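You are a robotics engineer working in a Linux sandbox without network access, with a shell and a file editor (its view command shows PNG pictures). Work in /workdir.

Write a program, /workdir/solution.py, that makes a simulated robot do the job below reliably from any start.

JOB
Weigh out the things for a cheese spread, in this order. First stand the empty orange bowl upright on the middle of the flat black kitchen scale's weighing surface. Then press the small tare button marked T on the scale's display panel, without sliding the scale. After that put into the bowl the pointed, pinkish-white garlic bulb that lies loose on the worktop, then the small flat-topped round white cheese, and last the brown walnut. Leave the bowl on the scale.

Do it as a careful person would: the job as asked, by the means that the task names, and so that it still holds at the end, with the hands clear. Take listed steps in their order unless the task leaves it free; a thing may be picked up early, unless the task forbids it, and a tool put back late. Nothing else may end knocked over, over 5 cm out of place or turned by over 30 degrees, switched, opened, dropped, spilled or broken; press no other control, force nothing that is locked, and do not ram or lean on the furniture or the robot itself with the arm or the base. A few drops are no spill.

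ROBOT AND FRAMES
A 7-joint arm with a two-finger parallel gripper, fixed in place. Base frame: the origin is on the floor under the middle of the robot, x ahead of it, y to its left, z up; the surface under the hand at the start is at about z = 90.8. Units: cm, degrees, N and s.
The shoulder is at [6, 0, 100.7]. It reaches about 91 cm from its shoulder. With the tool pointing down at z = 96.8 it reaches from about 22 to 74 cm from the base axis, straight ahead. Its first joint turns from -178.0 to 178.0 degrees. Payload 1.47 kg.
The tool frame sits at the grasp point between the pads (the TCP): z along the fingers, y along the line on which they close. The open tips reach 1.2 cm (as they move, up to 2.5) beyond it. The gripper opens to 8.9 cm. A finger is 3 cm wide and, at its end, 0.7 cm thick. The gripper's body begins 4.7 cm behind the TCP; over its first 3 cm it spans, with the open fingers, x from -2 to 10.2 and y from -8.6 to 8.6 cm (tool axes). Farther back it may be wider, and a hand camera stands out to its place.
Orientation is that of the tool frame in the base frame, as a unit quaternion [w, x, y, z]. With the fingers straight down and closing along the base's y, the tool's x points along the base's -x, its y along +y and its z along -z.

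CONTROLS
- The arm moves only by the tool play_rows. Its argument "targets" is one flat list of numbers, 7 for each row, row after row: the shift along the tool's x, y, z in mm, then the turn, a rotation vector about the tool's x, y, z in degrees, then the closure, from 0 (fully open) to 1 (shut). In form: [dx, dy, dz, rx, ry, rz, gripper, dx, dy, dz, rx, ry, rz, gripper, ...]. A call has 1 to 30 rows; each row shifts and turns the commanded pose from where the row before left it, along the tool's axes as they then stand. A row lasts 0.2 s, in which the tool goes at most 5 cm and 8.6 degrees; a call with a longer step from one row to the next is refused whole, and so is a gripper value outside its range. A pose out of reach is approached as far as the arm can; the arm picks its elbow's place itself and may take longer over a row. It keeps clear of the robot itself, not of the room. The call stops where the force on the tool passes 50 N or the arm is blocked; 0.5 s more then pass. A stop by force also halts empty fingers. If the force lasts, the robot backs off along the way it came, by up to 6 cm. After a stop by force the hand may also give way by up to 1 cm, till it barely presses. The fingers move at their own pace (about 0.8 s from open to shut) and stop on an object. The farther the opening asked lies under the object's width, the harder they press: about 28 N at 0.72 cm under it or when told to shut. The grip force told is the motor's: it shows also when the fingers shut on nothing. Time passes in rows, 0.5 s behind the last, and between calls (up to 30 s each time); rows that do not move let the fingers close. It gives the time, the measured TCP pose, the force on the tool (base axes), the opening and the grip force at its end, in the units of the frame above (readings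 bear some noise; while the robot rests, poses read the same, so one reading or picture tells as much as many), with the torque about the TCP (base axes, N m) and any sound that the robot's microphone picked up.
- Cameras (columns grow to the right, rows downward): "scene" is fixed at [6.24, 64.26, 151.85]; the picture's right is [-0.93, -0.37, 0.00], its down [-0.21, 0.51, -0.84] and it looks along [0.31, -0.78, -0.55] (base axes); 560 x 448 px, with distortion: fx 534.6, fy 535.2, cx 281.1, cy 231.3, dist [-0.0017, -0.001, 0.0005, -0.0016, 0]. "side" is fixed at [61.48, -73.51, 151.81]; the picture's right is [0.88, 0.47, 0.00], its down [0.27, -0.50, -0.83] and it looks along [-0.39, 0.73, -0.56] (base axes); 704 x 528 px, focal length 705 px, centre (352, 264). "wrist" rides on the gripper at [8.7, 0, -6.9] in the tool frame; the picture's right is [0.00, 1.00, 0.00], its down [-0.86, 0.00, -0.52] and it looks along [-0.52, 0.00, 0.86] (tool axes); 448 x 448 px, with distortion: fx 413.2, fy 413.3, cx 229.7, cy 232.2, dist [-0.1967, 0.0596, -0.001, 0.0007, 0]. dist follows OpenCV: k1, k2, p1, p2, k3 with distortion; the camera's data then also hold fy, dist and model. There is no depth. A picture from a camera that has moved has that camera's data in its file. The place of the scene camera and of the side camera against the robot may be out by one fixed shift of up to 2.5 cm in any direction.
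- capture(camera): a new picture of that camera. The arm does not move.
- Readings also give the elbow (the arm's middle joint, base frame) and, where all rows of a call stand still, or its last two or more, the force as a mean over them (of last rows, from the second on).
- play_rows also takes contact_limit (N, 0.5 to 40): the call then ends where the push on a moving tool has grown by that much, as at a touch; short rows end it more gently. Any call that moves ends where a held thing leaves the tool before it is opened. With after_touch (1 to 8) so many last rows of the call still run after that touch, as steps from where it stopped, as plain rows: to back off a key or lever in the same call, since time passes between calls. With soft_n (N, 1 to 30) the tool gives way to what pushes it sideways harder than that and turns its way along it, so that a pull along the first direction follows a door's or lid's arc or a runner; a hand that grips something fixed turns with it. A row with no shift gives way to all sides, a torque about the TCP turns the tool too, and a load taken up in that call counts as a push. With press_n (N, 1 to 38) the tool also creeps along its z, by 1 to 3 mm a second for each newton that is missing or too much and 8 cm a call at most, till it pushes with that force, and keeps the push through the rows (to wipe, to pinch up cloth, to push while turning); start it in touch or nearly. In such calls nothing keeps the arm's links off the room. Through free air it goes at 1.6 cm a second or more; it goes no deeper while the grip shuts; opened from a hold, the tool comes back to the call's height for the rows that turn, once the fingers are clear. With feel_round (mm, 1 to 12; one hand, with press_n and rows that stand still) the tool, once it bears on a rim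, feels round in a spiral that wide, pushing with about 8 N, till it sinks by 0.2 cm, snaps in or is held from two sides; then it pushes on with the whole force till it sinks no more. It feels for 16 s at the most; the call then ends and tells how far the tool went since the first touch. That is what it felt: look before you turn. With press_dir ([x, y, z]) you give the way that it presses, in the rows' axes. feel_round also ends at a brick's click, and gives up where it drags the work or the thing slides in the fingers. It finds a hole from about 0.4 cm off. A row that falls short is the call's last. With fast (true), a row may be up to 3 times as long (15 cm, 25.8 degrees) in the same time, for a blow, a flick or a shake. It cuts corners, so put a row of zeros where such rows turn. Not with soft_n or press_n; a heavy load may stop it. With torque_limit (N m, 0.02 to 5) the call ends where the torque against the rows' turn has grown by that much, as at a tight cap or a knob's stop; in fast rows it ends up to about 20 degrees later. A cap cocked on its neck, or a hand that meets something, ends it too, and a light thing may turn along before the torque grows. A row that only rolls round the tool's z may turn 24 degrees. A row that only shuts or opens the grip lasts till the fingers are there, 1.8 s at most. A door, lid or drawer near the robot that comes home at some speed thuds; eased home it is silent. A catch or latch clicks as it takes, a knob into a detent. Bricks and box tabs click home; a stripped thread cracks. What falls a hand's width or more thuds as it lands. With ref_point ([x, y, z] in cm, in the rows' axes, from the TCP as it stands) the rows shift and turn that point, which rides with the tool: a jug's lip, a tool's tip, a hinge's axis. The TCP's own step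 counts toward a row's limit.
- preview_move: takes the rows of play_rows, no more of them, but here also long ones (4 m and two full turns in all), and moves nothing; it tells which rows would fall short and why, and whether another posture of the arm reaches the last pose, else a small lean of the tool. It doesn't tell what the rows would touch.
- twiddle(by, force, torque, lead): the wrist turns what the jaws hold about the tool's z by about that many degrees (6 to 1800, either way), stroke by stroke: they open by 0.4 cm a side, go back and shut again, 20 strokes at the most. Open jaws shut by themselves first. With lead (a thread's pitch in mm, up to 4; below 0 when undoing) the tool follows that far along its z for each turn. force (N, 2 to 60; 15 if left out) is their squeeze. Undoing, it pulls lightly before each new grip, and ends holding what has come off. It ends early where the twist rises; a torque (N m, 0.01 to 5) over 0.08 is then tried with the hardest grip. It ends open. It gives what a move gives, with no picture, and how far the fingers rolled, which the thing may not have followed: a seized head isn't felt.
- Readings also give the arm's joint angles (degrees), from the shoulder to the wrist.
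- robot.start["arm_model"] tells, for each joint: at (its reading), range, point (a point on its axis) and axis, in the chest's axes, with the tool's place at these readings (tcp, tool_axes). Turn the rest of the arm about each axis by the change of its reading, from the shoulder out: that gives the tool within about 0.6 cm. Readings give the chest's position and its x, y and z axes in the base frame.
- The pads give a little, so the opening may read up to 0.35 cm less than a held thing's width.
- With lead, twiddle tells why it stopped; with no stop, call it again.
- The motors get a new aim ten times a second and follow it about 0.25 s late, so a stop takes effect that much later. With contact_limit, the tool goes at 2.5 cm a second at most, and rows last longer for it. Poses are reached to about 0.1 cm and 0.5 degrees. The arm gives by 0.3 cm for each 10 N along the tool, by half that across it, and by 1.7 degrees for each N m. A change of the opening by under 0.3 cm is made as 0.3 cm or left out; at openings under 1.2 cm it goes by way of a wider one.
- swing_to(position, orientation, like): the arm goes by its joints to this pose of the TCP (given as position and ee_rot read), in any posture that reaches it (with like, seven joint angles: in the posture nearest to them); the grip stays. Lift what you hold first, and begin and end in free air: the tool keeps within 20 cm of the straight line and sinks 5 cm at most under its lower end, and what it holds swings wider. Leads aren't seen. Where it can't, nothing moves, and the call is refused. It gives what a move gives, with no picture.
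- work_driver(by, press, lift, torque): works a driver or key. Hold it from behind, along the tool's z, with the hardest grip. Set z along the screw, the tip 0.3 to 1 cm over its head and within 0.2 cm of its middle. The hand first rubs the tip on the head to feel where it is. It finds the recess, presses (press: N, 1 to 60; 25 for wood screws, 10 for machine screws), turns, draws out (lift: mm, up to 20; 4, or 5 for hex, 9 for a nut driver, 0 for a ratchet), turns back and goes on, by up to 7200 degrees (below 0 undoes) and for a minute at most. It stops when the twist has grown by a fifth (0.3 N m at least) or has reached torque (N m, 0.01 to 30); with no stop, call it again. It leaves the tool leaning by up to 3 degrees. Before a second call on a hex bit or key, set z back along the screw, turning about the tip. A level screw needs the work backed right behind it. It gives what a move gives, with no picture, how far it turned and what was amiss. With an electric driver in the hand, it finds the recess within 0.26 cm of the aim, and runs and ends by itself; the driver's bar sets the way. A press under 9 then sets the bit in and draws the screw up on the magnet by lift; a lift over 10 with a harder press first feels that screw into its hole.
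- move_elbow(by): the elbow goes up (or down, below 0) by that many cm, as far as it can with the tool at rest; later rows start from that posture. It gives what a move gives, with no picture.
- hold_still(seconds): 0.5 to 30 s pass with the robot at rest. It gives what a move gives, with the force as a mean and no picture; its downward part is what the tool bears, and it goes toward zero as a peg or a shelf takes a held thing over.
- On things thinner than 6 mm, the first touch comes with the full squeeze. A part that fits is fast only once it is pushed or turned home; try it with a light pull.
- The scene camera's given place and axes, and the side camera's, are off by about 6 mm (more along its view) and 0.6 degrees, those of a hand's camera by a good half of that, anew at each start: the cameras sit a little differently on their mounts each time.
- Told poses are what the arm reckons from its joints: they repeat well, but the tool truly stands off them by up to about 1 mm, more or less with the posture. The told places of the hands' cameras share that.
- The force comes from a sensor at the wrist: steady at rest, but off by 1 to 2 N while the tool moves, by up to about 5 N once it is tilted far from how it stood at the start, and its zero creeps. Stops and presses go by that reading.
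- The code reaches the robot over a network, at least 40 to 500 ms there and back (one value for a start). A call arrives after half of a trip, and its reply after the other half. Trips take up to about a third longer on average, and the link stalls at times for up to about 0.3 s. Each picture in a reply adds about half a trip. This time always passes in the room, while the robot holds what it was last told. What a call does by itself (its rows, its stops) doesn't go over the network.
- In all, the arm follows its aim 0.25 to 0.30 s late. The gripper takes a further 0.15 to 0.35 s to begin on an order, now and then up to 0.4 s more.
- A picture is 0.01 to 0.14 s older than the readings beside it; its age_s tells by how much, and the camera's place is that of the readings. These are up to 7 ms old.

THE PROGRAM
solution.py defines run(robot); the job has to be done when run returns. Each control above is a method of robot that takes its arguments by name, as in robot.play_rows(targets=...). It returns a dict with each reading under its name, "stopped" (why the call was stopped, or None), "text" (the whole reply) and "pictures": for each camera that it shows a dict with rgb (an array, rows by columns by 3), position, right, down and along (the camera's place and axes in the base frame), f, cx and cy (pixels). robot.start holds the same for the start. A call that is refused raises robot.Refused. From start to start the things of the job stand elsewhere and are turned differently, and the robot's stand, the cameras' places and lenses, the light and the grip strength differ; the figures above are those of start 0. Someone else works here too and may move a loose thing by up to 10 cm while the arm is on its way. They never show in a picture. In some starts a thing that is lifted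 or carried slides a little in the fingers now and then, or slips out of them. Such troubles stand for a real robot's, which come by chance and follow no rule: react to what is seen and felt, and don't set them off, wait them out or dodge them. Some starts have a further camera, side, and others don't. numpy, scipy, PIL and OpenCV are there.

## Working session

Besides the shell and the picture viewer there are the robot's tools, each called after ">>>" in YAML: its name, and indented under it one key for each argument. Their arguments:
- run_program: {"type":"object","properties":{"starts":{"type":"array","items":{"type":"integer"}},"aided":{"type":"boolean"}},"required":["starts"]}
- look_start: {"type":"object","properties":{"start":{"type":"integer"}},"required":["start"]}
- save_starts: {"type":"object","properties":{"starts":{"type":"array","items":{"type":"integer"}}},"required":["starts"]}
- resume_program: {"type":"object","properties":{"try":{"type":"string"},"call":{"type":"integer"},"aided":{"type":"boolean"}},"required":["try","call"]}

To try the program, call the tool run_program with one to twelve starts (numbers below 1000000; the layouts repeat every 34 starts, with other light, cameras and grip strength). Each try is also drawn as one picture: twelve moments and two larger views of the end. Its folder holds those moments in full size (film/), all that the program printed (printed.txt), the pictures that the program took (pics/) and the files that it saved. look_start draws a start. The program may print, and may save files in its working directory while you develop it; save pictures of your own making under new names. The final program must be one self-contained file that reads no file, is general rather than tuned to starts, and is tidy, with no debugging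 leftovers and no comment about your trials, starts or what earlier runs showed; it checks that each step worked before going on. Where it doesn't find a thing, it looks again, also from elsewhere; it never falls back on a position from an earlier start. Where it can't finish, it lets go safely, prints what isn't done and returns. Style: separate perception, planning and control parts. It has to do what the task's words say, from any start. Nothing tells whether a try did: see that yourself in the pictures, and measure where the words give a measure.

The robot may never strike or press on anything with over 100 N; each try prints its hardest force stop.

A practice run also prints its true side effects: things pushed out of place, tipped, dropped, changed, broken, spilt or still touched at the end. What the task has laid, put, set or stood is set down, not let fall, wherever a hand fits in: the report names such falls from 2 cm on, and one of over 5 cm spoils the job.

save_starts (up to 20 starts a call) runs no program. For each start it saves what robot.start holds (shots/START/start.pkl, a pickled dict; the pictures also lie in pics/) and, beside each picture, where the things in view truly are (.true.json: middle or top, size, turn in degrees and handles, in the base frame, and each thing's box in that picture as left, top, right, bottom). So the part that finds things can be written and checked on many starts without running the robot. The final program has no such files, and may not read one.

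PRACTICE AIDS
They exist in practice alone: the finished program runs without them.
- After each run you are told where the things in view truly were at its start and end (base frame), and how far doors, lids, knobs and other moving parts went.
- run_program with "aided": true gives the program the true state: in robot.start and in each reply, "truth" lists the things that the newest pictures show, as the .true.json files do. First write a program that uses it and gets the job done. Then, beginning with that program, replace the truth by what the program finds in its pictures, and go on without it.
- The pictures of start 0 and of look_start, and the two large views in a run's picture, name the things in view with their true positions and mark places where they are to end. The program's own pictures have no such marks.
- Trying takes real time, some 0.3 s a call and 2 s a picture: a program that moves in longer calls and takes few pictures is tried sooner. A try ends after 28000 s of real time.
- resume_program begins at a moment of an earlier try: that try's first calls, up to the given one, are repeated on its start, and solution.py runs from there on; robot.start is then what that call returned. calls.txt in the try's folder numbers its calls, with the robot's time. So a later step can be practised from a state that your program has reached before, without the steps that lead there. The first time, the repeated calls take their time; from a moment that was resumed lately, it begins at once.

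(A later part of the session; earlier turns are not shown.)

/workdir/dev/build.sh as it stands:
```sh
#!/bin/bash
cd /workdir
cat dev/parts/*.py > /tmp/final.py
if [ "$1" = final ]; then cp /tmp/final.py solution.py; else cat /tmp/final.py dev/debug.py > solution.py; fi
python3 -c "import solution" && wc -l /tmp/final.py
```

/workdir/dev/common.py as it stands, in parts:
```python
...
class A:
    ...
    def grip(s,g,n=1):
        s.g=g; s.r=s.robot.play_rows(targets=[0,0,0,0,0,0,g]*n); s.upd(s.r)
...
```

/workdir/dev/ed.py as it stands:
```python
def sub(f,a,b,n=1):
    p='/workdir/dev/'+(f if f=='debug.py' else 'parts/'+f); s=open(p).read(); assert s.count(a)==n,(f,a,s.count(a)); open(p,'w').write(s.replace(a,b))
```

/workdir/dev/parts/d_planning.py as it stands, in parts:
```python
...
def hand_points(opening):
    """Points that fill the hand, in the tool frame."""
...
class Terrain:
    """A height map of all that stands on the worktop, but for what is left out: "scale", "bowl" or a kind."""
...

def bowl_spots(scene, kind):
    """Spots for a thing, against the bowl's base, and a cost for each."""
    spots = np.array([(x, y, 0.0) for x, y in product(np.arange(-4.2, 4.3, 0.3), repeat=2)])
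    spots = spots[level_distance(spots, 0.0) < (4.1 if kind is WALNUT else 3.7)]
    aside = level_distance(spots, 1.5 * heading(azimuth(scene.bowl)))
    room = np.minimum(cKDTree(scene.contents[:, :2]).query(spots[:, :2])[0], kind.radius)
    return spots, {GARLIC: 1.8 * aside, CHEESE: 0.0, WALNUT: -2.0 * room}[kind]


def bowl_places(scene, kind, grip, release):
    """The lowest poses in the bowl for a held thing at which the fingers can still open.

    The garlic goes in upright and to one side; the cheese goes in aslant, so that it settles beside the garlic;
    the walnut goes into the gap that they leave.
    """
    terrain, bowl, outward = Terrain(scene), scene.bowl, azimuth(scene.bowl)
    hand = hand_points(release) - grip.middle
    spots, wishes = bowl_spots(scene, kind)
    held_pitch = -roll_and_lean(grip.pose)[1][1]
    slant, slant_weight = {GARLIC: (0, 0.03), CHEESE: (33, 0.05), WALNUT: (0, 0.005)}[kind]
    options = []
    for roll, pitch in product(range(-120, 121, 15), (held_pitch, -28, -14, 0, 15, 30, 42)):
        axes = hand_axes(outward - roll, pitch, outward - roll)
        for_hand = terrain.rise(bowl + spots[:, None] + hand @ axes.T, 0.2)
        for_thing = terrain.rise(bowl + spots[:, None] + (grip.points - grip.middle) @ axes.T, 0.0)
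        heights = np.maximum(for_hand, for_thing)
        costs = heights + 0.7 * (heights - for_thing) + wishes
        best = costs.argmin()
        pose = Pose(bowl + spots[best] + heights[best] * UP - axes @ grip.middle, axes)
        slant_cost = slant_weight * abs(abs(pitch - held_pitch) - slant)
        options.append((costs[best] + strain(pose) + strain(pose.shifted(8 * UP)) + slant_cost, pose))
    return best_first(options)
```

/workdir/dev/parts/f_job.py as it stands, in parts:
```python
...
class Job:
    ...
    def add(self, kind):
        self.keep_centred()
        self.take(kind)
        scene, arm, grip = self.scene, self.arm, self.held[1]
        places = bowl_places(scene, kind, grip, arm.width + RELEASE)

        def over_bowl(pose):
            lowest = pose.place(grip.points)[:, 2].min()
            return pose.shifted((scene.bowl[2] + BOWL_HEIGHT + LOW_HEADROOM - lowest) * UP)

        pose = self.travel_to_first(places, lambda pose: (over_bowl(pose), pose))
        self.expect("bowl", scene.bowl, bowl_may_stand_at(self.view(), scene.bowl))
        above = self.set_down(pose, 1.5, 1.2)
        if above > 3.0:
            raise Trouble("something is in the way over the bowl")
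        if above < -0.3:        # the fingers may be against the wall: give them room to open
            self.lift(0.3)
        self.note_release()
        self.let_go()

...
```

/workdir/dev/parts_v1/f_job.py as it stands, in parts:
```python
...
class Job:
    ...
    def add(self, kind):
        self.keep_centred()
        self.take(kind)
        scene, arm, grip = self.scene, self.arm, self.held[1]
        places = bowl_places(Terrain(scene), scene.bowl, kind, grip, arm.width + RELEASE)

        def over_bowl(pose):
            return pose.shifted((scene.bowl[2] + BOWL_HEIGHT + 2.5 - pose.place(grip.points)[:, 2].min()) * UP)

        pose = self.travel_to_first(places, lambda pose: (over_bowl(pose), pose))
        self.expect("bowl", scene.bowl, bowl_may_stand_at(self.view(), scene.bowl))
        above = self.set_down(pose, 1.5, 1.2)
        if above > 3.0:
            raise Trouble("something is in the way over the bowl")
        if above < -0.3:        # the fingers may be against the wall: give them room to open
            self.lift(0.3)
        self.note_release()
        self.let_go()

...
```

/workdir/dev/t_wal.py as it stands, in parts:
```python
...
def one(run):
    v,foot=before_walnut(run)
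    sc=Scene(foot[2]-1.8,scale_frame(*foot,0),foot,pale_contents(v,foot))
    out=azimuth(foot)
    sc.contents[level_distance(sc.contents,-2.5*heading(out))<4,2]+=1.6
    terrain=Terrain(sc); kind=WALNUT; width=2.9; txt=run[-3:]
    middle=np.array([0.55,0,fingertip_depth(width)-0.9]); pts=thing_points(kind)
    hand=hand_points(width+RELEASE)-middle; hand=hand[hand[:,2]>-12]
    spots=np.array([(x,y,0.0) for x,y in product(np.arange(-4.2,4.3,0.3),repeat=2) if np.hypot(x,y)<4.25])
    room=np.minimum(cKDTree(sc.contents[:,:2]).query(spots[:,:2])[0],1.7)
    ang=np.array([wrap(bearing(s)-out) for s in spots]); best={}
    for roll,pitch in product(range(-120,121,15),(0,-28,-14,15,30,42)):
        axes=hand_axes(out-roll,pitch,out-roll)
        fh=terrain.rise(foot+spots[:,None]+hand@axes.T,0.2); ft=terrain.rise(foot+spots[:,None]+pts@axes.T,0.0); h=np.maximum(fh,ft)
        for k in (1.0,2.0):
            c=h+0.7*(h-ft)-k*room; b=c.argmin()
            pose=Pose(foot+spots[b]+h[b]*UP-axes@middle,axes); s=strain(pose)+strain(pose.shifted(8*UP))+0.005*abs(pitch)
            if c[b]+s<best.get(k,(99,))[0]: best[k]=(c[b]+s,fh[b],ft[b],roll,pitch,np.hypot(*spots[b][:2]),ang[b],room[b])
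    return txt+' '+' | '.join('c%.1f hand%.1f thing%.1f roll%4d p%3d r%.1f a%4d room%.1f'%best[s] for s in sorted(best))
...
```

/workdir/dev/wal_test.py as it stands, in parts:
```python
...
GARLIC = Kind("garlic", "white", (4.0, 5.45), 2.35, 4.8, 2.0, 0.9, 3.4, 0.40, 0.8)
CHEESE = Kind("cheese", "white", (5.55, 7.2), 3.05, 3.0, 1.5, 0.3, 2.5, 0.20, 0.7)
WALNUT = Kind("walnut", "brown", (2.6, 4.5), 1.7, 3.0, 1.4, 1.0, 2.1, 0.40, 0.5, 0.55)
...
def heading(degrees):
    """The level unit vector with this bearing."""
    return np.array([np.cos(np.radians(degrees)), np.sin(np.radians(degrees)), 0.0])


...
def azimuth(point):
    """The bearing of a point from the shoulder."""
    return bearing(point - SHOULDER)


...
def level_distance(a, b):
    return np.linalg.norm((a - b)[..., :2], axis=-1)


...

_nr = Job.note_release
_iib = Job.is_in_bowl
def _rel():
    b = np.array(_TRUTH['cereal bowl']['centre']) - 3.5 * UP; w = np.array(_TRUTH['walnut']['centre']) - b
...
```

>>> run_program:
  starts: [169,159,165,139,151,148]
  aided: true

```text
start 169: the program ran to its end; ended at 410 s after 248 calls; force stops 0; side effects: none; picture: runs/038_start169/film.png
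truly, at the start (base frame, cm): cereal bowl middle [41.9, 51.7, 93.9], turned -67.0 degrees; kitchen scale pan top [18.1, 63.3, 92.2], turned -43.0 degrees; kitchen scale tare button middle [15.0, 52.0, 92.4], slid to -0.0 (shut 0.0, open 0.2); garlic middle [54.9, 15.4, 92.8], turned -142.0 degrees; goat cheese middle [56.4, 28.2, 91.9], turned -75.0 degrees; walnut middle [52.4, 35.3, 91.6], turned -125.0 degrees
truly, at the end (base frame, cm): cereal bowl middle [18.1, 63.5, 95.7], turned -37.0 degrees; kitchen scale pan top [18.1, 63.3, 92.2], turned -43.0 degrees; kitchen scale tare button middle [15.0, 52.0, 92.4], slid to -0.0 (shut 0.0, open 0.2); garlic middle [18.6, 65.1, 96.1], turned -84.0 degrees; goat cheese middle [17.5, 61.9, 96.8], turned -82.0 degrees; walnut middle [21.7, 65.1, 98.0], turned -137.0 degrees; kitchen scale middle [16.9, 62.0, 91.3], turned -43.0 degrees; garlic jar lid middle [46.3, 74.2, 106.0], turned -133.0 degrees; wooden spoon middle [27.4, 93.6, 106.9], turned -134.0 degrees; garlic jar middle [46.3, 74.2, 97.4], turned -133.0 degrees; garlic middle [43.6, 76.4, 93.0], turned 74.0 degrees
truly, parts that move: kitchen scale tare button slides from 0 (shut) to 2 (open) mm: -0 at the start, -0 to 2 on the way, -0 at the end
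Trying to put the cheese into the bowl: a move did not reach its end (stopped in row 15: the held thing left the tool; the commanded pose is now the measured one).
RELEASE r 4.1 a -51 h 6.7 bowl [18.1 63.5] was [18.1, 63.5]    = set_down -0.72
REST    r 3.9 a -55 h 5.8 bowl [18.1 63.5]
Done: the bowl stands on the tared scale with the garlic, the cheese and the walnut in it.
END t 409.2 worktop 90.32 scale [18.09 63.41 92.12] bowl [18.06 63.53 92.12] cpu 38

start 159: the program ran to its end; ended at 293 s after 208 calls; force stops 0; side effects: none; picture: runs/038_start159/film.png
truly, at the start (base frame, cm): cereal bowl middle [39.7, 39.6, 95.0], turned 20.0 degrees; kitchen scale pan top [28.1, 58.2, 93.3], turned -47.0 degrees; kitchen scale tare button middle [24.3, 47.1, 93.4], slid to -0.0 (shut 0.0, open 0.2); garlic middle [50.1, 15.1, 93.8], turned -178.0 degrees; goat cheese middle [57.6, 8.3, 93.0], turned 127.0 degrees; walnut middle [53.7, 34.0, 92.7], turned -85.0 degrees; kitchen scale middle [26.8, 57.0, 92.4], turned -47.0 degrees; garlic jar lid middle [57.6, 55.7, 107.1], turned -137.0 degrees; wooden spoon middle [39.9, 76.2, 108.0], turned -137.0 degrees; garlic jar middle [57.6, 55.7, 98.5], turned -137.0 degrees; garlic middle [55.0, 58.1, 94.1], turned 70.0 degrees
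truly, at the end (base frame, cm): cereal bowl middle [28.0, 58.4, 96.8], turned 51.0 degrees; kitchen scale pan top [28.1, 58.2, 93.3], turned -47.0 degrees; kitchen scale tare button middle [24.3, 47.1, 93.4], slid to -0.0 (shut 0.0, open 0.2); garlic middle [28.7, 60.0, 97.1], turned -74.0 degrees; goat cheese middle [26.8, 57.0, 98.0], turned -176.0 degrees; walnut middle [32.0, 59.3, 98.5], turned -157.0 degrees; kitchen scale middle [26.8, 57.0, 92.4], turned -47.0 degrees; wooden spoon middle [39.9, 76.2, 108.0], turned -137.0 degrees; garlic jar lid middle [57.6, 55.7, 107.1], turned -137.0 degrees; short spatula middle [47.0, 77.1, 105.2], turned -137.0 degrees; utensil pot middle [43.7, 77.0, 99.5], turned -137.0 degrees; long spatula middle [46.3, 79.5, 107.3], turned -137.0 degrees; garlic jar middle [57.6, 55.7, 98.5], turned -137.0 degrees; garlic middle [55.0, 58.1, 94.1], turned 70.0 degrees
truly, parts that move: kitchen scale tare button slides from 0 (shut) to 2 (open) mm: -0 at the start, -0 to 2 on the way, -0 at the end; cooker timer knob turns from 0 (shut) to 300 (open) degrees: 0 at the start, 0 to 0 on the way, 0 at the end; plate warmer knob turns from 0 (shut) to 160 (open) degrees: 0 at the start, 0 to 0 on the way, 0 at the end
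RELEASE r 3.8 a -54 h 7.0 bowl [28.  58.4] was [28.0, 58.4]    = set_down -0.49
REST    r 4.1 a -57 h 5.2 bowl [28.  58.4]
Done: the bowl stands on the tared scale with the garlic, the cheese and the walnut in it.
END t 292.7 worktop 91.47 scale [28.08 58.2  93.27] bowl [27.95 58.46 93.27] cpu 35

start 165: the program ran to its end; ended at 462 s after 320 calls; force stops 0; side effects: none; picture: runs/038_start165/film.png
truly, at the start (base frame, cm): cereal bowl middle [42.4, 36.9, 94.2], turned -109.0 degrees; kitchen scale pan top [22.3, 43.8, 92.5], turned -43.0 degrees; kitchen scale tare button middle [19.3, 32.4, 92.6], slid to -0.0 (shut 0.0, open 0.2); garlic middle [47.8, 9.4, 93.0], turned -69.0 degrees; goat cheese middle [62.3, 3.0, 92.2], turned -60.0 degrees; walnut middle [71.3, 11.8, 91.9], turned -124.0 degrees; herb tin middle [64.8, 19.2, 93.0], turned -133.0 degrees
truly, at the end (base frame, cm): cereal bowl middle [22.7, 44.2, 96.0], turned -84.0 degrees; kitchen scale pan top [22.3, 43.8, 92.5], turned -43.0 degrees; kitchen scale tare button middle [19.3, 32.4, 92.6], slid to -0.0 (shut 0.0, open 0.2); garlic middle [23.4, 45.5, 96.3], turned -59.0 degrees; goat cheese middle [21.8, 42.5, 97.2], turned 13.0 degrees; walnut middle [26.8, 44.6, 97.7], turned -161.0 degrees; kitchen scale middle [21.0, 42.4, 91.6], turned -43.0 degrees; garlic jar lid middle [48.3, 56.8, 106.3], turned -133.0 degrees; garlic jar middle [48.3, 56.8, 97.7], turned -133.0 degrees; wooden spoon middle [29.2, 76.0, 107.1], turned -133.0 degrees; garlic middle [45.5, 59.0, 93.3], turned 74.0 degrees
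truly, parts that move: kitchen scale tare button slides from 0 (shut) to 2 (open) mm: -0 at the start, -0 to 2 on the way, -0 at the end
Trying to put the cheese into the bowl: a move did not reach its end (stopped in row 8: the held thing left the tool; the commanded pose is now the measured one).
Trying to put the cheese into the bowl: a move did not reach its end (stopped in row 12: the held thing left the tool; the commanded pose is now the measured one).
Trying to put the cheese into the bowl: a move did not reach its end (stopped in row 3: the held thing left the tool; the commanded pose is now the measured one).
RELEASE r 4.4 a -60 h 6.9 bowl [22.7 44.2] was [22.7, 44.2]    = set_down 0.69
REST    r 4.1 a -64 h 5.2 bowl [22.7 44.2]
Done: the bowl stands on the tared scale with the garlic, the cheese and the walnut in it.
END t 461.7 worktop 90.70 scale [22.28 43.66 92.5 ] bowl [22.65 44.16 92.5 ] cpu 44

start 139: the program ran to its end; ended at 303 s after 214 calls; force stops 0; side effects: none; picture: runs/038_start139/film.png
truly, at the start (base frame, cm): cereal bowl middle [26.4, 43.6, 95.4], turned 157.0 degrees; kitchen scale pan top [19.3, 66.1, 93.7], turned -46.0 degrees; kitchen scale tare button middle [15.6, 54.9, 93.8], slid to -0.0 (shut 0.0, open 0.2); garlic middle [38.5, 30.4, 94.2], turned -41.0 degrees; goat cheese middle [67.8, 8.1, 93.4], turned 61.0 degrees; walnut middle [58.2, 27.3, 93.0], turned 144.0 degrees
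truly, at the end (base frame, cm): cereal bowl middle [19.1, 65.9, 97.2], turned -158.0 degrees; kitchen scale pan top [19.3, 66.1, 93.7], turned -46.0 degrees; kitchen scale tare button middle [15.6, 54.9, 93.8], slid to -0.0 (shut 0.0, open 0.2); garlic middle [19.4, 67.6, 97.6], turned -48.0 degrees; goat cheese middle [18.5, 64.5, 98.2], turned 138.0 degrees; walnut middle [23.0, 65.9, 98.0], turned 179.0 degrees; kitchen scale middle [18.0, 64.8, 92.8], turned -46.0 degrees; wooden spoon middle [41.4, 84.0, 108.3], turned -137.0 degrees
truly, parts that move: kitchen scale tare button slides from 0 (shut) to 2 (open) mm: -0 at the start, -0 to 2 on the way, -0 at the end; cooker timer knob turns from 0 (shut) to 300 (open) degrees: 0 at the start, 0 to 0 on the way, 0 at the end; plate warmer knob turns from 0 (shut) to 160 (open) degrees: 0 at the start, 0 to 0 on the way, 0 at the end; tall oven knob turns from 0 (shut) to 220 (open) degrees: 0 at the start, 0 to 0 on the way, 0 at the end
RELEASE r 4.0 a -59 h 6.7 bowl [19.1 65.9] was [19.1, 65.9]    = set_down -1.12
REST    r 3.9 a -79 h 4.3 bowl [19.1 65.9]
Done: the bowl stands on the tared scale with the garlic, the cheese and the walnut in it.
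END t 303.1 worktop 91.74 scale [19.31 66.01 93.54] bowl [19.09 65.94 93.55] cpu 34

start 151: the program ran to its end; ended at 294 s after 210 calls; force stops 0; side effects: none; picture: runs/038_start151/film.png
truly, at the start (base frame, cm): cereal bowl middle [17.6, 40.1, 94.5], turned 20.0 degrees; kitchen scale pan top [7.0, 57.1, 92.8], turned -46.0 degrees; kitchen scale tare button middle [3.4, 45.9, 92.9], slid to -0.0 (shut 0.0, open 0.2); garlic middle [35.7, 8.1, 93.3], turned -145.0 degrees; goat cheese middle [39.1, 19.0, 92.5], turned -114.0 degrees; walnut middle [30.8, 30.6, 92.2], turned 77.0 degrees; herb tin middle [48.1, 30.1, 93.3], turned -136.0 degrees
truly, at the end (base frame, cm): cereal bowl middle [7.0, 57.0, 96.3], turned 20.0 degrees; kitchen scale pan top [7.0, 57.1, 92.8], turned -46.0 degrees; kitchen scale tare button middle [3.4, 45.9, 92.9], slid to -0.0 (shut 0.0, open 0.2); garlic middle [7.3, 58.7, 96.6], turned -73.0 degrees; goat cheese middle [7.1, 55.4, 97.3], turned -31.0 degrees; walnut middle [11.0, 58.0, 97.8], turned 20.0 degrees; kitchen scale middle [5.7, 55.9, 91.9], turned -46.0 degrees; wooden spoon middle [27.3, 77.0, 107.4], turned -136.0 degrees; garlic jar lid middle [45.2, 56.8, 106.6], turned -136.0 degrees; short spatula middle [34.3, 78.1, 104.6], turned -136.0 degrees; utensil pot middle [31.0, 77.9, 99.0], turned -136.0 degrees
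truly, parts that move: kitchen scale tare button slides from 0 (shut) to 2 (open) mm: -0 at the start, -0 to 2 on the way, -0 at the end
RELEASE r 4.2 a -62 h 6.8 bowl [ 7. 57.] was [7.0, 57.0]    = set_down -1.25
REST    r 4.1 a -75 h 5.0 bowl [ 7. 57.]
Done: the bowl stands on the tared scale with the garlic, the cheese and the walnut in it.
END t 294.1 worktop 91.04 scale [ 7.   57.12 92.84] bowl [ 6.98 57.04 92.84] cpu 34

start 148: the program ran to its end; ended at 306 s after 208 calls; force stops 0; side effects: none; picture: runs/038_start148/film.png
truly, at the start (base frame, cm): cereal bowl middle [54.9, 5.5, 94.9], turned -175.0 degrees; kitchen scale pan top [55.3, 22.2, 93.2], turned -90.0 degrees; kitchen scale tare button middle [44.9, 16.7, 93.3], slid to -0.0 (shut 0.0, open 0.2); garlic middle [40.1, -0.9, 93.7], turned 108.0 degrees; goat cheese middle [45.7, -35.1, 92.9], turned 101.0 degrees; walnut middle [53.2, -16.4, 92.5], turned 20.0 degrees; kitchen scale middle [53.5, 22.2, 92.3], turned -90.0 degrees
truly, at the end (base frame, cm): cereal bowl middle [55.6, 22.2, 96.7], turned -165.0 degrees; kitchen scale pan top [55.3, 22.2, 93.2], turned -90.0 degrees; kitchen scale tare button middle [44.9, 16.7, 93.3], slid to -0.0 (shut 0.0, open 0.2); garlic middle [56.9, 22.8, 97.0], turned 134.0 degrees; goat cheese middle [53.6, 21.7, 98.0], turned 157.0 degrees; walnut middle [57.7, 19.0, 97.6], turned -29.0 degrees; kitchen scale middle [53.5, 22.2, 92.3], turned -90.0 degrees; garlic jar lid middle [82.5, 8.6, 107.0], turned -180.0 degrees; garlic jar middle [82.5, 8.6, 98.4], turned -180.0 degrees; garlic middle [82.2, 12.0, 94.0], turned 27.0 degrees
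truly, parts that move: kitchen scale tare button slides from 0 (shut) to 2 (open) mm: -0 at the start, -0 to 2 on the way, -0 at the end
RELEASE r 3.8 a -63 h 6.3 bowl [55.6 22.2] was [55.6, 22.2]    = set_down -0.40
REST    r 3.8 a -81 h 4.4 bowl [55.6 22.2]
Done: the bowl stands on the tared scale with the garlic, the cheese and the walnut in it.
END t 305.5 worktop 91.34 scale [55.31 22.23 93.14] bowl [55.66 22.3  93.14] cpu 36
```

```bash
cd /workdir && dev/build.sh final && cp solution.py dev/final_v6.py && awk 'length>120' solution.py | wc -l && tail -4 solution.py
```

```text
1555 /tmp/final.py
0


def run(robot):
    Job(robot).run()
```

>>> run_program:
  starts: [170,171,172,173,174,175,176,177,178,179,180,181]

```text
start 170: the program ran to its end; ended at 369 s after 242 calls; force stops 0; side effects: none; picture: runs/039_start170/film.png
truly, at the start (base frame, cm): cereal bowl middle [52.2, -6.0, 94.3], turned -92.0 degrees; kitchen scale pan top [40.1, 23.9, 92.6], turned -89.0 degrees; kitchen scale tare button middle [29.7, 18.4, 92.7], slid to -0.0 (shut 0.0, open 0.2); garlic middle [34.2, -36.4, 93.1], turned -135.0 degrees; goat cheese middle [38.9, -27.1, 92.3], turned 127.0 degrees; walnut middle [40.6, -15.7, 92.0], turned -99.0 degrees; herb tin middle [51.2, -24.0, 93.1], turned 1.0 degrees
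truly, at the end (base frame, cm): cereal bowl middle [39.9, 24.1, 96.1], turned -62.0 degrees; kitchen scale pan top [40.1, 23.9, 92.6], turned -89.0 degrees; kitchen scale tare button middle [29.7, 18.4, 92.7], slid to -0.0 (shut 0.0, open 0.2); garlic middle [41.7, 24.4, 96.5], turned -114.0 degrees; goat cheese middle [38.4, 24.1, 97.2], turned 171.0 degrees; walnut middle [41.9, 21.4, 96.8], turned -30.0 degrees; kitchen scale middle [38.3, 23.9, 91.7], turned -89.0 degrees
truly, parts that move: kitchen scale tare button slides from 0 (shut) to 2 (open) mm: -0 at the start, -0 to 2 on the way, -0 at the end
Trying to put the cheese into the bowl: a move did not reach its end (stopped in row 3: the held thing left the tool; the commanded pose is now the measured one).
Done: the bowl stands on the tared scale with the garlic, the cheese and the walnut in it.

start 171: the program ran to its end; ended at 360 s after 244 calls; force stops 0; side effects: none; picture: runs/039_start171/film.png
truly, at the start (base frame, cm): cereal bowl middle [45.1, 16.6, 94.5], turned -171.0 degrees; kitchen scale pan top [28.5, 42.5, 92.8], turned -50.0 degrees; kitchen scale tare button middle [24.1, 31.6, 92.9], slid to -0.0 (shut 0.0, open 0.2); garlic middle [69.9, 3.0, 93.3], turned -128.0 degrees; goat cheese middle [53.8, -8.0, 92.5], turned 7.0 degrees; walnut middle [53.0, 6.4, 92.2], turned 21.0 degrees; kitchen scale middle [27.2, 41.3, 91.9], turned -50.0 degrees
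truly, at the end (base frame, cm): cereal bowl middle [28.7, 42.5, 96.3], turned -142.0 degrees; kitchen scale pan top [28.5, 42.5, 92.8], turned -50.0 degrees; kitchen scale tare button middle [24.1, 31.6, 92.9], slid to -0.0 (shut 0.0, open 0.2); garlic middle [29.2, 43.9, 96.6], turned -6.0 degrees; goat cheese middle [28.6, 40.5, 97.6], turned 80.0 degrees; walnut middle [32.5, 44.0, 97.9], turned 48.0 degrees; kitchen scale middle [27.2, 41.3, 91.9], turned -50.0 degrees; garlic jar lid middle [58.2, 49.4, 106.6], turned -140.0 degrees; wooden spoon middle [41.9, 70.9, 107.4], turned -141.0 degrees; garlic jar middle [58.2, 49.4, 98.0], turned -140.0 degrees; garlic middle [55.8, 51.9, 93.6], turned 66.0 degrees
truly, parts that move: kitchen scale tare button slides from 0 (shut) to 2 (open) mm: -0 at the start, -0 to 2 on the way, -0 at the end; cooker timer knob turns from 0 (shut) to 300 (open) degrees: 0 at the start, 0 to 0 on the way, 0 at the end
Trying to put the cheese into the bowl: a move did not reach its end (stopped in row 18: the held thing left the tool; the commanded pose is now the measured one).
Done: the bowl stands on the tared scale with the garlic, the cheese and the walnut in it.

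start 172: the program ran to its end; ended at 337 s after 227 calls; force stops 0; side effects: none; picture: runs/039_start172/film.png
truly, at the start (base frame, cm): cereal bowl middle [30.5, 26.6, 94.3], turned 148.0 degrees; kitchen scale pan top [23.3, 61.4, 92.6], turned -42.0 degrees; kitchen scale tare button middle [20.4, 50.0, 92.7], slid to -0.0 (shut 0.0, open 0.2); garlic middle [23.2, 38.2, 93.1], turned -40.0 degrees; goat cheese middle [52.2, 11.4, 92.3], turned -98.0 degrees; walnut middle [50.9, 25.4, 91.9], turned -37.0 degrees; garlic jar lid middle [52.1, 60.5, 106.4], turned -132.0 degrees; kitchen scale middle [22.1, 60.0, 91.7], turned -42.0 degrees; garlic jar middle [52.1, 60.5, 97.8], turned -132.0 degrees; garlic middle [49.4, 62.6, 93.4], turned 75.0 degrees; wooden spoon middle [32.9, 79.4, 107.2], turned -132.0 degrees; garlic middle [56.4, 58.1, 93.1], turned -55.0 degrees
truly, at the end (base frame, cm): cereal bowl middle [23.3, 61.5, 96.1], turned 163.0 degrees; kitchen scale pan top [23.3, 61.4, 92.6], turned -42.0 degrees; kitchen scale tare button middle [20.4, 50.0, 92.7], slid to -0.0 (shut 0.0, open 0.2); garlic middle [23.9, 63.0, 96.4], turned -60.0 degrees; goat cheese middle [22.8, 59.7, 97.3], turned -32.0 degrees; walnut middle [27.5, 62.6, 98.0], turned 36.0 degrees; kitchen scale middle [22.1, 60.0, 91.7], turned -42.0 degrees; wooden spoon middle [32.9, 79.4, 107.2], turned -132.0 degrees; garlic jar lid middle [52.1, 60.5, 106.4], turned -132.0 degrees; short spatula middle [39.8, 80.9, 104.4], turned -132.0 degrees; long spatula middle [39.0, 83.3, 106.5], turned -132.0 degrees; utensil pot middle [36.5, 80.5, 98.8], turned -132.0 degrees; garlic jar middle [52.1, 60.5, 97.8], turned -132.0 degrees; garlic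 middle [49.4, 62.6, 93.4], turned 75.0 degrees; garlic middle [56.4, 58.1, 93.1], turned -55.0 degrees; garlic middle [55.7, 62.4, 93.2], turned 8.0 degrees
truly, parts that move: kitchen scale tare button slides from 0 (shut) to 2 (open) mm: -0 at the start, -0 to 2 on the way, -0 at the end
Trying to put the cheese into the bowl: the cheese does not seem to be where it was.
Done: the bowl stands on the tared scale with the garlic, the cheese and the walnut in it.

start 173: the program ran to its end; ended at 381 s after 215 calls; force stops 0; side effects: none; picture: runs/039_start173/film.png
truly, at the start (base frame, cm): cereal bowl middle [26.4, 43.6, 95.4], turned 157.0 degrees; kitchen scale pan top [19.3, 66.1, 93.7], turned -46.0 degrees; kitchen scale tare button middle [15.6, 54.9, 93.8], slid to -0.0 (shut 0.0, open 0.2); garlic middle [38.5, 30.4, 94.2], turned -41.0 degrees; goat cheese middle [67.8, 8.1, 93.4], turned 61.0 degrees; walnut middle [58.2, 27.3, 93.0], turned 144.0 degrees
truly, at the end (base frame, cm): cereal bowl middle [19.1, 66.0, 97.2], turned -157.0 degrees; kitchen scale pan top [19.3, 66.1, 93.7], turned -46.0 degrees; kitchen scale tare button middle [15.6, 54.9, 93.8], slid to -0.0 (shut 0.0, open 0.2); garlic middle [19.7, 67.6, 97.5], turned -52.0 degrees; goat cheese middle [18.6, 64.4, 98.2], turned 134.0 degrees; walnut middle [16.1, 68.8, 98.1], turned -36.0 degrees; kitchen scale middle [18.0, 64.8, 92.8], turned -46.0 degrees; wooden spoon middle [41.4, 84.0, 108.3], turned -137.0 degrees
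truly, parts that move: kitchen scale tare button slides from 0 (shut) to 2 (open) mm: -0 at the start, -0 to 2 on the way, -0 at the end; cooker timer knob turns from 0 (shut) to 300 (open) degrees: 0 at the start, 0 to 0 on the way, 0 at the end; plate warmer knob turns from 0 (shut) to 160 (open) degrees: 0 at the start, 0 to 0 on the way, 0 at the end
Done: the bowl stands on the tared scale with the garlic, the cheese and the walnut in it.

start 174: the program ran to its end; ended at 306 s after 207 calls; force stops 0; side effects: walnut was let fall 2 cm into its place; picture: runs/039_start174/film.png
truly, at the start (base frame, cm): cereal bowl middle [39.4, 35.2, 94.7], turned 82.0 degrees; kitchen scale pan top [20.4, 47.0, 93.0], turned -41.0 degrees; kitchen scale tare button middle [17.8, 35.6, 93.1], slid to -0.0 (shut 0.0, open 0.2); garlic middle [60.5, -4.0, 93.5], turned 112.0 degrees; goat cheese middle [70.0, 7.6, 92.7], turned -117.0 degrees; walnut middle [40.4, 10.3, 92.4], turned -84.0 degrees; kitchen scale middle [19.3, 45.7, 92.1], turned -41.0 degrees; garlic jar lid middle [47.1, 60.0, 106.8], turned -131.0 degrees
truly, at the end (base frame, cm): cereal bowl middle [20.3, 47.2, 96.5], turned 99.0 degrees; kitchen scale pan top [20.4, 47.0, 93.0], turned -41.0 degrees; kitchen scale tare button middle [17.8, 35.6, 93.1], slid to -0.0 (shut 0.0, open 0.2); garlic middle [20.5, 48.4, 96.8], turned 125.0 degrees; goat cheese middle [20.6, 45.1, 97.8], turned -33.0 degrees; walnut middle [16.7, 47.9, 97.4], turned -176.0 degrees; kitchen scale middle [19.3, 45.7, 92.1], turned -41.0 degrees; garlic jar lid middle [47.1, 60.0, 106.8], turned -131.0 degrees; garlic jar middle [47.1, 60.0, 98.2], turned -131.0 degrees; garlic middle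 [44.3, 62.0, 93.8], turned 76.0 degrees
truly, parts that move: kitchen scale tare button slides from 0 (shut) to 2 (open) mm: -0 at the start, -0 to 2 on the way, -0 at the end
Done: the bowl stands on the tared scale with the garlic, the cheese and the walnut in it.

start 175: the program ran to its end; ended at 337 s after 239 calls; force stops 0; side effects: none; picture: runs/039_start175/film.png
truly, at the start (base frame, cm): cereal bowl middle [49.6, 37.3, 93.7], turned -154.0 degrees; kitchen scale pan top [31.5, 45.6, 92.0], turned -48.0 degrees; kitchen scale tare button middle [27.5, 34.5, 92.1], slid to -0.0 (shut 0.0, open 0.2); garlic middle [55.0, 9.4, 92.5], turned 57.0 degrees; goat cheese middle [64.0, -4.5, 91.7], turned 66.0 degrees; walnut middle [65.5, 21.9, 91.4], turned -98.0 degrees; kitchen scale middle [30.2, 44.4, 91.1], turned -48.0 degrees
truly, at the end (base frame, cm): cereal bowl middle [31.3, 45.3, 95.5], turned -135.0 degrees; kitchen scale pan top [31.5, 45.6, 92.0], turned -48.0 degrees; kitchen scale tare button middle [27.5, 34.5, 92.1], slid to -0.0 (shut 0.0, open 0.2); garlic middle [31.4, 47.1, 95.9], turned 102.0 degrees; goat cheese middle [30.1, 44.1, 96.6], turned 145.0 degrees; walnut middle [34.3, 44.9, 95.9], turned -69.0 degrees; kitchen scale middle [30.2, 44.4, 91.1], turned -48.0 degrees; garlic jar lid middle [60.1, 54.5, 105.8], turned -138.0 degrees; wooden spoon middle [43.0, 75.4, 106.6], turned -139.0 degrees; garlic jar middle [60.1, 54.5, 97.2], turned -138.0 degrees; garlic middle [57.6, 56.9, 92.8], turned 69.0 degrees
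truly, parts that move: kitchen scale tare button slides from 0 (shut) to 2 (open) mm: -0 at the start, -0 to 2 on the way, -0 at the end
Trying to put the walnut into the bowl: a move did not reach its end (stopped in row 3: the held thing left the tool; the commanded pose is now the measured one).
Done: the bowl stands on the tared scale with the garlic, the cheese and the walnut in it.

start 176: the program ran to its end; ended at 327 s after 208 calls; force stops 0; side effects: walnut was let fall 2 cm into its place; picture: runs/039_start176/film.png
truly, at the start (base frame, cm): cereal bowl middle [37.3, 31.5, 94.5], turned -55.0 degrees; kitchen scale pan top [27.7, 49.5, 92.8], turned -50.0 degrees; kitchen scale tare button middle [23.3, 38.6, 92.9], slid to -0.0 (shut 0.0, open 0.2); garlic middle [48.5, 36.0, 93.3], turned 128.0 degrees; goat cheese middle [64.6, 7.0, 92.5], turned 130.0 degrees; walnut middle [43.3, 11.0, 92.1], turned -115.0 degrees
truly, at the end (base frame, cm): cereal bowl middle [27.4, 49.7, 96.3], turned -24.0 degrees; kitchen scale pan top [27.7, 49.5, 92.8], turned -50.0 degrees; kitchen scale tare button middle [23.3, 38.6, 92.9], slid to -0.0 (shut 0.0, open 0.2); garlic middle [27.4, 51.6, 96.6], turned 92.0 degrees; goat cheese middle [27.0, 48.3, 97.2], turned 161.0 degrees; walnut middle [31.0, 50.6, 97.0], turned -147.0 degrees; kitchen scale middle [26.4, 48.4, 91.9], turned -50.0 degrees; wooden spoon middle [43.8, 74.6, 107.4], turned -140.0 degrees; garlic jar lid middle [60.2, 53.2, 106.6], turned -140.0 degrees; garlic jar middle [60.2, 53.2, 98.0], turned -140.0 degrees
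truly, parts that move: kitchen scale tare button slides from 0 (shut) to 2 (open) mm: -0 at the start, -0 to 2 on the way, -0 at the end; cooker timer knob turns from 0 (shut) to 300 (open) degrees: 0 at the start, 0 to 0 on the way, 0 at the end
Done: the bowl stands on the tared scale with the garlic, the cheese and the walnut in it.

start 177: the program ran to its end; ended at 331 s after 228 calls; force stops 0; side effects: none; picture: runs/039_start177/film.png
truly, at the start (base frame, cm): cereal bowl middle [20.4, 47.1, 95.3], turned 84.0 degrees; kitchen scale pan top [10.8, 64.8, 93.6], turned -43.0 degrees; kitchen scale tare button middle [7.7, 53.4, 93.7], slid to -0.0 (shut 0.0, open 0.2); garlic middle [38.0, 23.7, 94.1], turned -161.0 degrees; goat cheese middle [67.9, 19.0, 93.3], turned 169.0 degrees; walnut middle [37.3, 49.9, 93.0], turned 76.0 degrees; herb tin middle [53.0, 39.5, 94.1], turned -133.0 degrees
truly, at the end (base frame, cm): cereal bowl middle [10.8, 64.9, 97.1], turned 83.0 degrees; kitchen scale pan top [10.8, 64.8, 93.6], turned -43.0 degrees; kitchen scale tare button middle [7.7, 53.4, 93.7], slid to -0.0 (shut 0.0, open 0.2); garlic middle [11.0, 66.6, 97.5], turned -107.0 degrees; goat cheese middle [10.8, 63.3, 98.2], turned -146.0 degrees; walnut middle [14.9, 65.9, 98.5], turned 38.0 degrees; kitchen scale middle [9.6, 63.5, 92.7], turned -43.0 degrees; wooden spoon middle [29.2, 86.5, 108.2], turned -134.0 degrees; garlic jar lid middle [48.0, 67.0, 107.4], turned -133.0 degrees
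truly, parts that move: kitchen scale tare button slides from 0 (shut) to 2 (open) mm: -0 at the start, -0 to 2 on the way, -0 at the end; cooker timer knob turns from 0 (shut) to 300 (open) degrees: 0 at the start, 0 to 0 on the way, 0 at the end; air fryer timer dial turns from 0 (shut) to 270 (open) degrees: 0 at the start, 0 to 0 on the way, 0 at the end
Trying to put the cheese into the bowl: the cheese does not seem to be where it was.
Done: the bowl stands on the tared scale with the garlic, the cheese and the walnut in it.

start 178: the program ran to its end; ended at 298 s after 207 calls; force stops 0; side effects: none; picture: runs/039_start178/film.png
truly, at the start (base frame, cm): cereal bowl middle [36.8, 24.8, 94.5], turned 20.0 degrees; kitchen scale pan top [29.3, 50.0, 92.8], turned -48.0 degrees; kitchen scale tare button middle [25.3, 39.0, 92.9], slid to -0.0 (shut 0.0, open 0.2); garlic middle [45.2, 13.2, 93.3], turned 71.0 degrees; goat cheese middle [67.1, -6.6, 92.5], turned -166.0 degrees; walnut middle [57.0, 4.6, 92.2], turned -13.0 degrees
truly, at the end (base frame, cm): cereal bowl middle [29.3, 50.2, 96.3], turned 49.0 degrees; kitchen scale pan top [29.3, 50.0, 92.8], turned -48.0 degrees; kitchen scale tare button middle [25.3, 39.0, 92.9], slid to -0.0 (shut 0.0, open 0.2); garlic middle [29.6, 51.7, 96.7], turned 120.0 degrees; goat cheese middle [28.5, 48.5, 97.6], turned -98.0 degrees; walnut middle [32.9, 50.4, 97.2], turned 25.0 degrees; kitchen scale middle [28.0, 48.8, 91.9], turned -48.0 degrees; garlic jar lid middle [59.5, 57.2, 106.6], turned -138.0 degrees; wooden spoon middle [42.3, 78.0, 107.4], turned -138.0 degrees; garlic jar middle [59.5, 57.2, 98.0], turned -138.0 degrees; garlic middle [57.0, 59.6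, 93.6], turned 69.0 degrees
truly, parts that move: kitchen scale tare button slides from 0 (shut) to 2 (open) mm: -0 at the start, -0 to 2 on the way, -0 at the end; cooker timer knob turns from 0 (shut) to 300 (open) degrees: 0 at the start, 0 to 0 on the way, 0 at the end
Done: the bowl stands on the tared scale with the garlic, the cheese and the walnut in it.

start 179: the program ran to its end; ended at 343 s after 208 calls; force stops 0; side effects: none; picture: runs/039_start179/film.png
truly, at the start (base frame, cm): cereal bowl middle [32.6, 20.2, 93.5], turned 171.0 degrees; kitchen scale pan top [39.6, 40.8, 91.8], turned -84.0 degrees; kitchen scale tare button middle [29.9, 34.1, 91.9], slid to -0.0 (shut 0.0, open 0.2); garlic middle [50.1, 12.5, 92.3], turned -94.0 degrees; goat cheese middle [56.4, -25.3, 91.5], turned 177.0 degrees; walnut middle [41.4, 3.3, 91.2], turned 177.0 degrees; herb tin middle [55.7, -5.7, 92.3], turned 6.0 degrees; garlic jar lid middle [70.6, 9.5, 105.6], turned -174.0 degrees
truly, at the end (base frame, cm): cereal bowl middle [39.5, 40.7, 95.3], turned -173.0 degrees; kitchen scale pan top [39.7, 40.8, 91.8], turned -84.0 degrees; kitchen scale tare button middle [29.9, 34.1, 91.9], slid to -0.0 (shut 0.0, open 0.2); garlic middle [40.8, 42.1, 95.8], turned -89.0 degrees; goat cheese middle [38.3, 39.7, 96.3], turned -85.0 degrees; walnut middle [43.2, 39.9, 97.2], turned -179.0 degrees; kitchen scale middle [37.9, 40.5, 90.9], turned -84.0 degrees; wooden spoon middle [68.7, 36.5, 106.4], turned -174.0 degrees; cooker timer knob middle [19.3, 59.8, 83.6], turned to 0.0 degrees (shut 0.0, open 300.0); short spatula middle [74.9, 33.0, 103.6], turned -174.0 degrees
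truly, parts that move: kitchen scale tare button slides from 0 (shut) to 2 (open) mm: -0 at the start, -0 to 2 on the way, -0 at the end; cooker timer knob turns from 0 (shut) to 300 (open) degrees: 0 at the start, 0 to 0 on the way, 0 at the end
Done: the bowl stands on the tared scale with the garlic, the cheese and the walnut in it.

start 180: the program ran to its end; ended at 401 s after 225 calls; force stops 0; side effects: none; picture: runs/039_start180/film.png
truly, at the start (base frame, cm): cereal bowl middle [28.8, 29.3, 93.5], turned 2.0 degrees; kitchen scale pan top [25.5, 58.7, 91.8], turned -50.0 degrees; kitchen scale tare button middle [21.0, 47.8, 91.9], slid to -0.0 (shut 0.0, open 0.2); garlic middle [41.5, 10.6, 92.3], turned -135.0 degrees; goat cheese middle [54.7, 9.2, 91.5], turned -2.0 degrees; walnut middle [42.7, 34.5, 91.2], turned 59.0 degrees
truly, at the end (base frame, cm): cereal bowl middle [25.3, 58.8, 95.3], turned 48.0 degrees; kitchen scale pan top [25.5, 58.7, 91.8], turned -50.0 degrees; kitchen scale tare button middle [21.0, 47.8, 91.9], slid to -0.0 (shut 0.0, open 0.2); garlic middle [25.7, 60.3, 95.6], turned -77.0 degrees; goat cheese middle [24.5, 56.9, 96.7], turned 48.0 degrees; walnut middle [29.3, 59.3, 97.3], turned 7.0 degrees; kitchen scale middle [24.1, 57.6, 90.9], turned -50.0 degrees; wooden spoon middle [36.6, 74.3, 106.4], turned -141.0 degrees; garlic jar lid middle [52.9, 52.8, 105.6], turned -140.0 degrees; utensil pot middle [40.4, 74.9, 98.0], turned -140.0 degrees; garlic jar middle [52.9, 52.8, 97.0], turned -140.0 degrees; garlic middle [50.5, 55.3, 92.6], turned 66.0 degrees; garlic middle [56.8, 49.8, 92.4], turned -64.0 degrees; garlic middle [56.7, 54.1, 92.5], turned 0.0 degrees
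truly, parts that move: kitchen scale tare button slides from 0 (shut) to 2 (open) mm: -0 at the start, -0 to 2 on the way, -0 at the end
Trying to stand the bowl on the middle of the scale: the bowl does not seem to be where it was.
Done: the bowl stands on the tared scale with the garlic, the cheese and the walnut in it.

start 181: the program ran to its end; ended at 307 s after 210 calls; force stops 0; side effects: none; picture: runs/039_start181/film.png
truly, at the start (base frame, cm): cereal bowl middle [44.9, 29.4, 94.2], turned 8.0 degrees; kitchen scale pan top [26.5, 43.9, 92.5], turned -46.0 degrees; kitchen scale tare button middle [22.9, 32.7, 92.6], slid to -0.0 (shut 0.0, open 0.2); garlic middle [33.1, 20.6, 93.0], turned 120.0 degrees; goat cheese middle [37.9, 13.4, 92.2], turned -27.0 degrees; walnut middle [70.2, 8.1, 91.9], turned -46.0 degrees; kitchen scale middle [25.3, 42.7, 91.6], turned -46.0 degrees; garlic jar lid middle [53.3, 55.5, 106.3], turned -136.0 degrees; garlic jar middle [53.3, 55.5, 97.7], turned -136.0 degrees; herb tin middle [67.7, 17.0, 93.0], turned -136.0 degrees; garlic middle [57.5, 52.8, 93.1], turned -59.0 degrees; garlic middle [50.7, 57.8, 93.3], turned 71.0 degrees
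truly, at the end (base frame, cm): cereal bowl middle [26.4, 43.9, 96.0], turned 38.0 degrees; kitchen scale pan top [26.5, 43.9, 92.5], turned -46.0 degrees; kitchen scale tare button middle [22.9, 32.7, 92.6], slid to -0.0 (shut 0.0, open 0.2); garlic middle [27.0, 45.0, 96.3], turned 76.0 degrees; goat cheese middle [25.8, 42.1, 97.2], turned -12.0 degrees; walnut middle [30.4, 43.8, 97.1], turned 14.0 degrees; kitchen scale middle [25.3, 42.7, 91.6], turned -46.0 degrees; garlic jar lid middle [53.3, 55.5, 106.3], turned -136.0 degrees; garlic jar middle [53.3, 55.5, 97.7], turned -136.0 degrees; wooden spoon middle [35.3, 75.6, 107.2], turned -136.0 degrees; garlic middle [50.7, 57.8, 93.3], turned 71.0 degrees
truly, parts that move: kitchen scale tare button slides from 0 (shut) to 2 (open) mm: -0 at the start, -0 to 2 on the way, -0 at the end
Done: the bowl stands on the tared scale with the garlic, the cheese and the walnut in it.
```

```bash
cd /workdir && sed -i 's/<4.25\])/<4.1])/; s/for k in (1.0,2.0):/for k in (0.8,1.1):/; s/c=h+0.7\*(h-ft)-k\*room/c=h+0.7*(h-ft)-2*np.minimum(room,k)+2*np.maximum(room-k,0)/' dev/t_wal.py && python3 dev/t_wal.py
```

```text
151 c7.3 hand8.2 thing7.9 roll  45 p 30 r3.4 a -51 room0.8 | c6.4 hand7.8 thing7.5 roll  45 p 15 r3.7 a -53 room1.1
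152 c5.9 hand6.8 thing6.8 roll   0 p  0 r4.1 a   2 room0.4 | c5.9 hand6.7 thing6.3 roll  15 p-14 r4.1 a -16 room0.9
153 c6.5 hand7.7 thing7.5 roll  45 p 15 r3.8 a -50 room0.8 | c6.0 hand7.3 thing7.4 roll  90 p-28 r3.8 a-107 room1.1
154 c6.3 hand7.3 thing7.3 roll  30 p  0 r3.5 a -44 room0.7 | c6.3 hand7.8 thing7.5 roll  45 p 15 r3.5 a -55 room1.0
155 c5.4 hand6.6 thing6.6 roll  30 p  0 r3.9 a -26 room0.7 | c5.4 hand6.4 thing6.1 roll  45 p-14 r3.9 a -40 room1.0
156 c6.1 hand7.2 thing6.6 roll  15 p  0 r3.9 a -16 room0.8 | c5.8 hand7.1 thing6.2 roll  30 p  0 r3.9 a -26 room1.1
157 c5.7 hand6.7 thing6.5 roll -15 p-14 r4.0 a  20 room0.7 | c5.4 hand7.0 thing7.1 roll  60 p-28 r3.8 a -61 room1.1
158 c6.1 hand6.8 thing6.5 roll  15 p-14 r4.0 a -17 room0.6 | c5.2 hand6.8 thing6.8 roll -60 p-28 r4.1 a  66 room1.1
159 c6.7 hand7.2 thing7.1 roll   0 p 42 r4.1 a   2 room0.4 | c6.4 hand8.0 thing7.9 roll -45 p 30 r3.8 a  58 room1.2
160 c6.6 hand7.3 thing7.3 roll  45 p  0 r3.5 a -46 room0.7 | c6.1 hand7.3 thing6.8 roll  45 p  0 r3.6 a -56 room1.2
139 c7.7 hand8.4 thing8.0 roll  45 p 42 r3.4 a -52 room0.7 | c7.4 hand8.2 thing7.4 roll  45 p 42 r3.6 a -54 room1.0
148 c6.7 hand7.1 thing6.5 roll  30 p  0 r3.9 a -29 room0.8 | c6.0 hand7.6 thing7.5 roll  45 p 15 r3.2 a -46 room1.2
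169 c7.3 hand7.5 thing6.5 roll  45 p 42 r4.1 a -43 room0.9 | c6.5 hand8.1 thing7.9 roll -45 p 30 r3.8 a  61 room1.1
165 c5.6 hand6.6 thing6.4 roll  30 p-14 r3.8 a -30 room0.8 | c5.3 hand6.4 thing6.3 roll  30 p-14 r4.0 a -27 room0.9
167 c5.9 hand6.9 thing6.8 roll   0 p 42 r4.0 a   2 room0.6 | c5.9 hand6.9 thing6.8 roll   0 p 42 r4.0 a   2 room0.6
161 c7.5 hand8.2 thing8.0 roll -45 p 30 r3.4 a  53 room0.7 | c6.8 hand7.9 thing7.8 roll  60 p 30 r3.9 a -72 room1.2
[inf inf]
```

```bash
cd /workdir && python3 - <<'EOF'
import re
p='dev/parts/d_planning.py'; s=open(p).read()
a=s.index('def bowl_spots'); b=s.index('    held_pitch = ')
s=s[:a]+'''def bowl_spots(kind, outward):
    """Spots for a thing, against the bowl's base, and a cost that grows away from where it is wanted."""
    spots = np.array([(x, y, 0.0) for x, y in product(np.arange(-4.2, 4.3, 0.3), repeat=2)])
    spots = spots[level_distance(spots, 0.0) < (4.1 if kind is WALNUT else 3.7)]
    radius, aside, weight = {GARLIC: (1.5, 0, 1.8), CHEESE: (0.0, 0, 0.0), WALNUT: (3.9, 40, 2.0)}[kind]
    misses = [level_distance(spots, radius * heading(outward + way * aside)) for way in (-1, 1)]
    return spots, weight * np.min(misses, axis=0)


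def bowl_places(terrain, bowl, kind, grip, release):
    """The lowest poses in the bowl for a held thing at which the fingers can still open.

    The garlic goes in upright and to one side; the cheese goes in aslant, so that it settles beside the garlic;
    the walnut goes between the garlic and the wall, where it lies deep and the fingers can still bring it.
    """
    hand, outward = hand_points(release) - grip.middle, azimuth(bowl)
    spots, wishes = bowl_spots(kind, outward)
'''+s[b:]
open(p,'w').write(s)
import sys; sys.path.insert(0,'dev')
from ed import sub
sub('f_job.py', "bowl_places(scene, kind, grip,", "bowl_places(Terrain(scene), scene.bowl, kind, grip,")
t=open('dev/wal_test.py').read(); open('dev/wal_tail.py','w').write(t[t.index('\n\n_nr = Job.note_release'):])
EOF
dev/build.sh && cat dev/wal_tail.py >> solution.py && python3 -c "import solution"
```

```text
1554 /tmp/final.py
```

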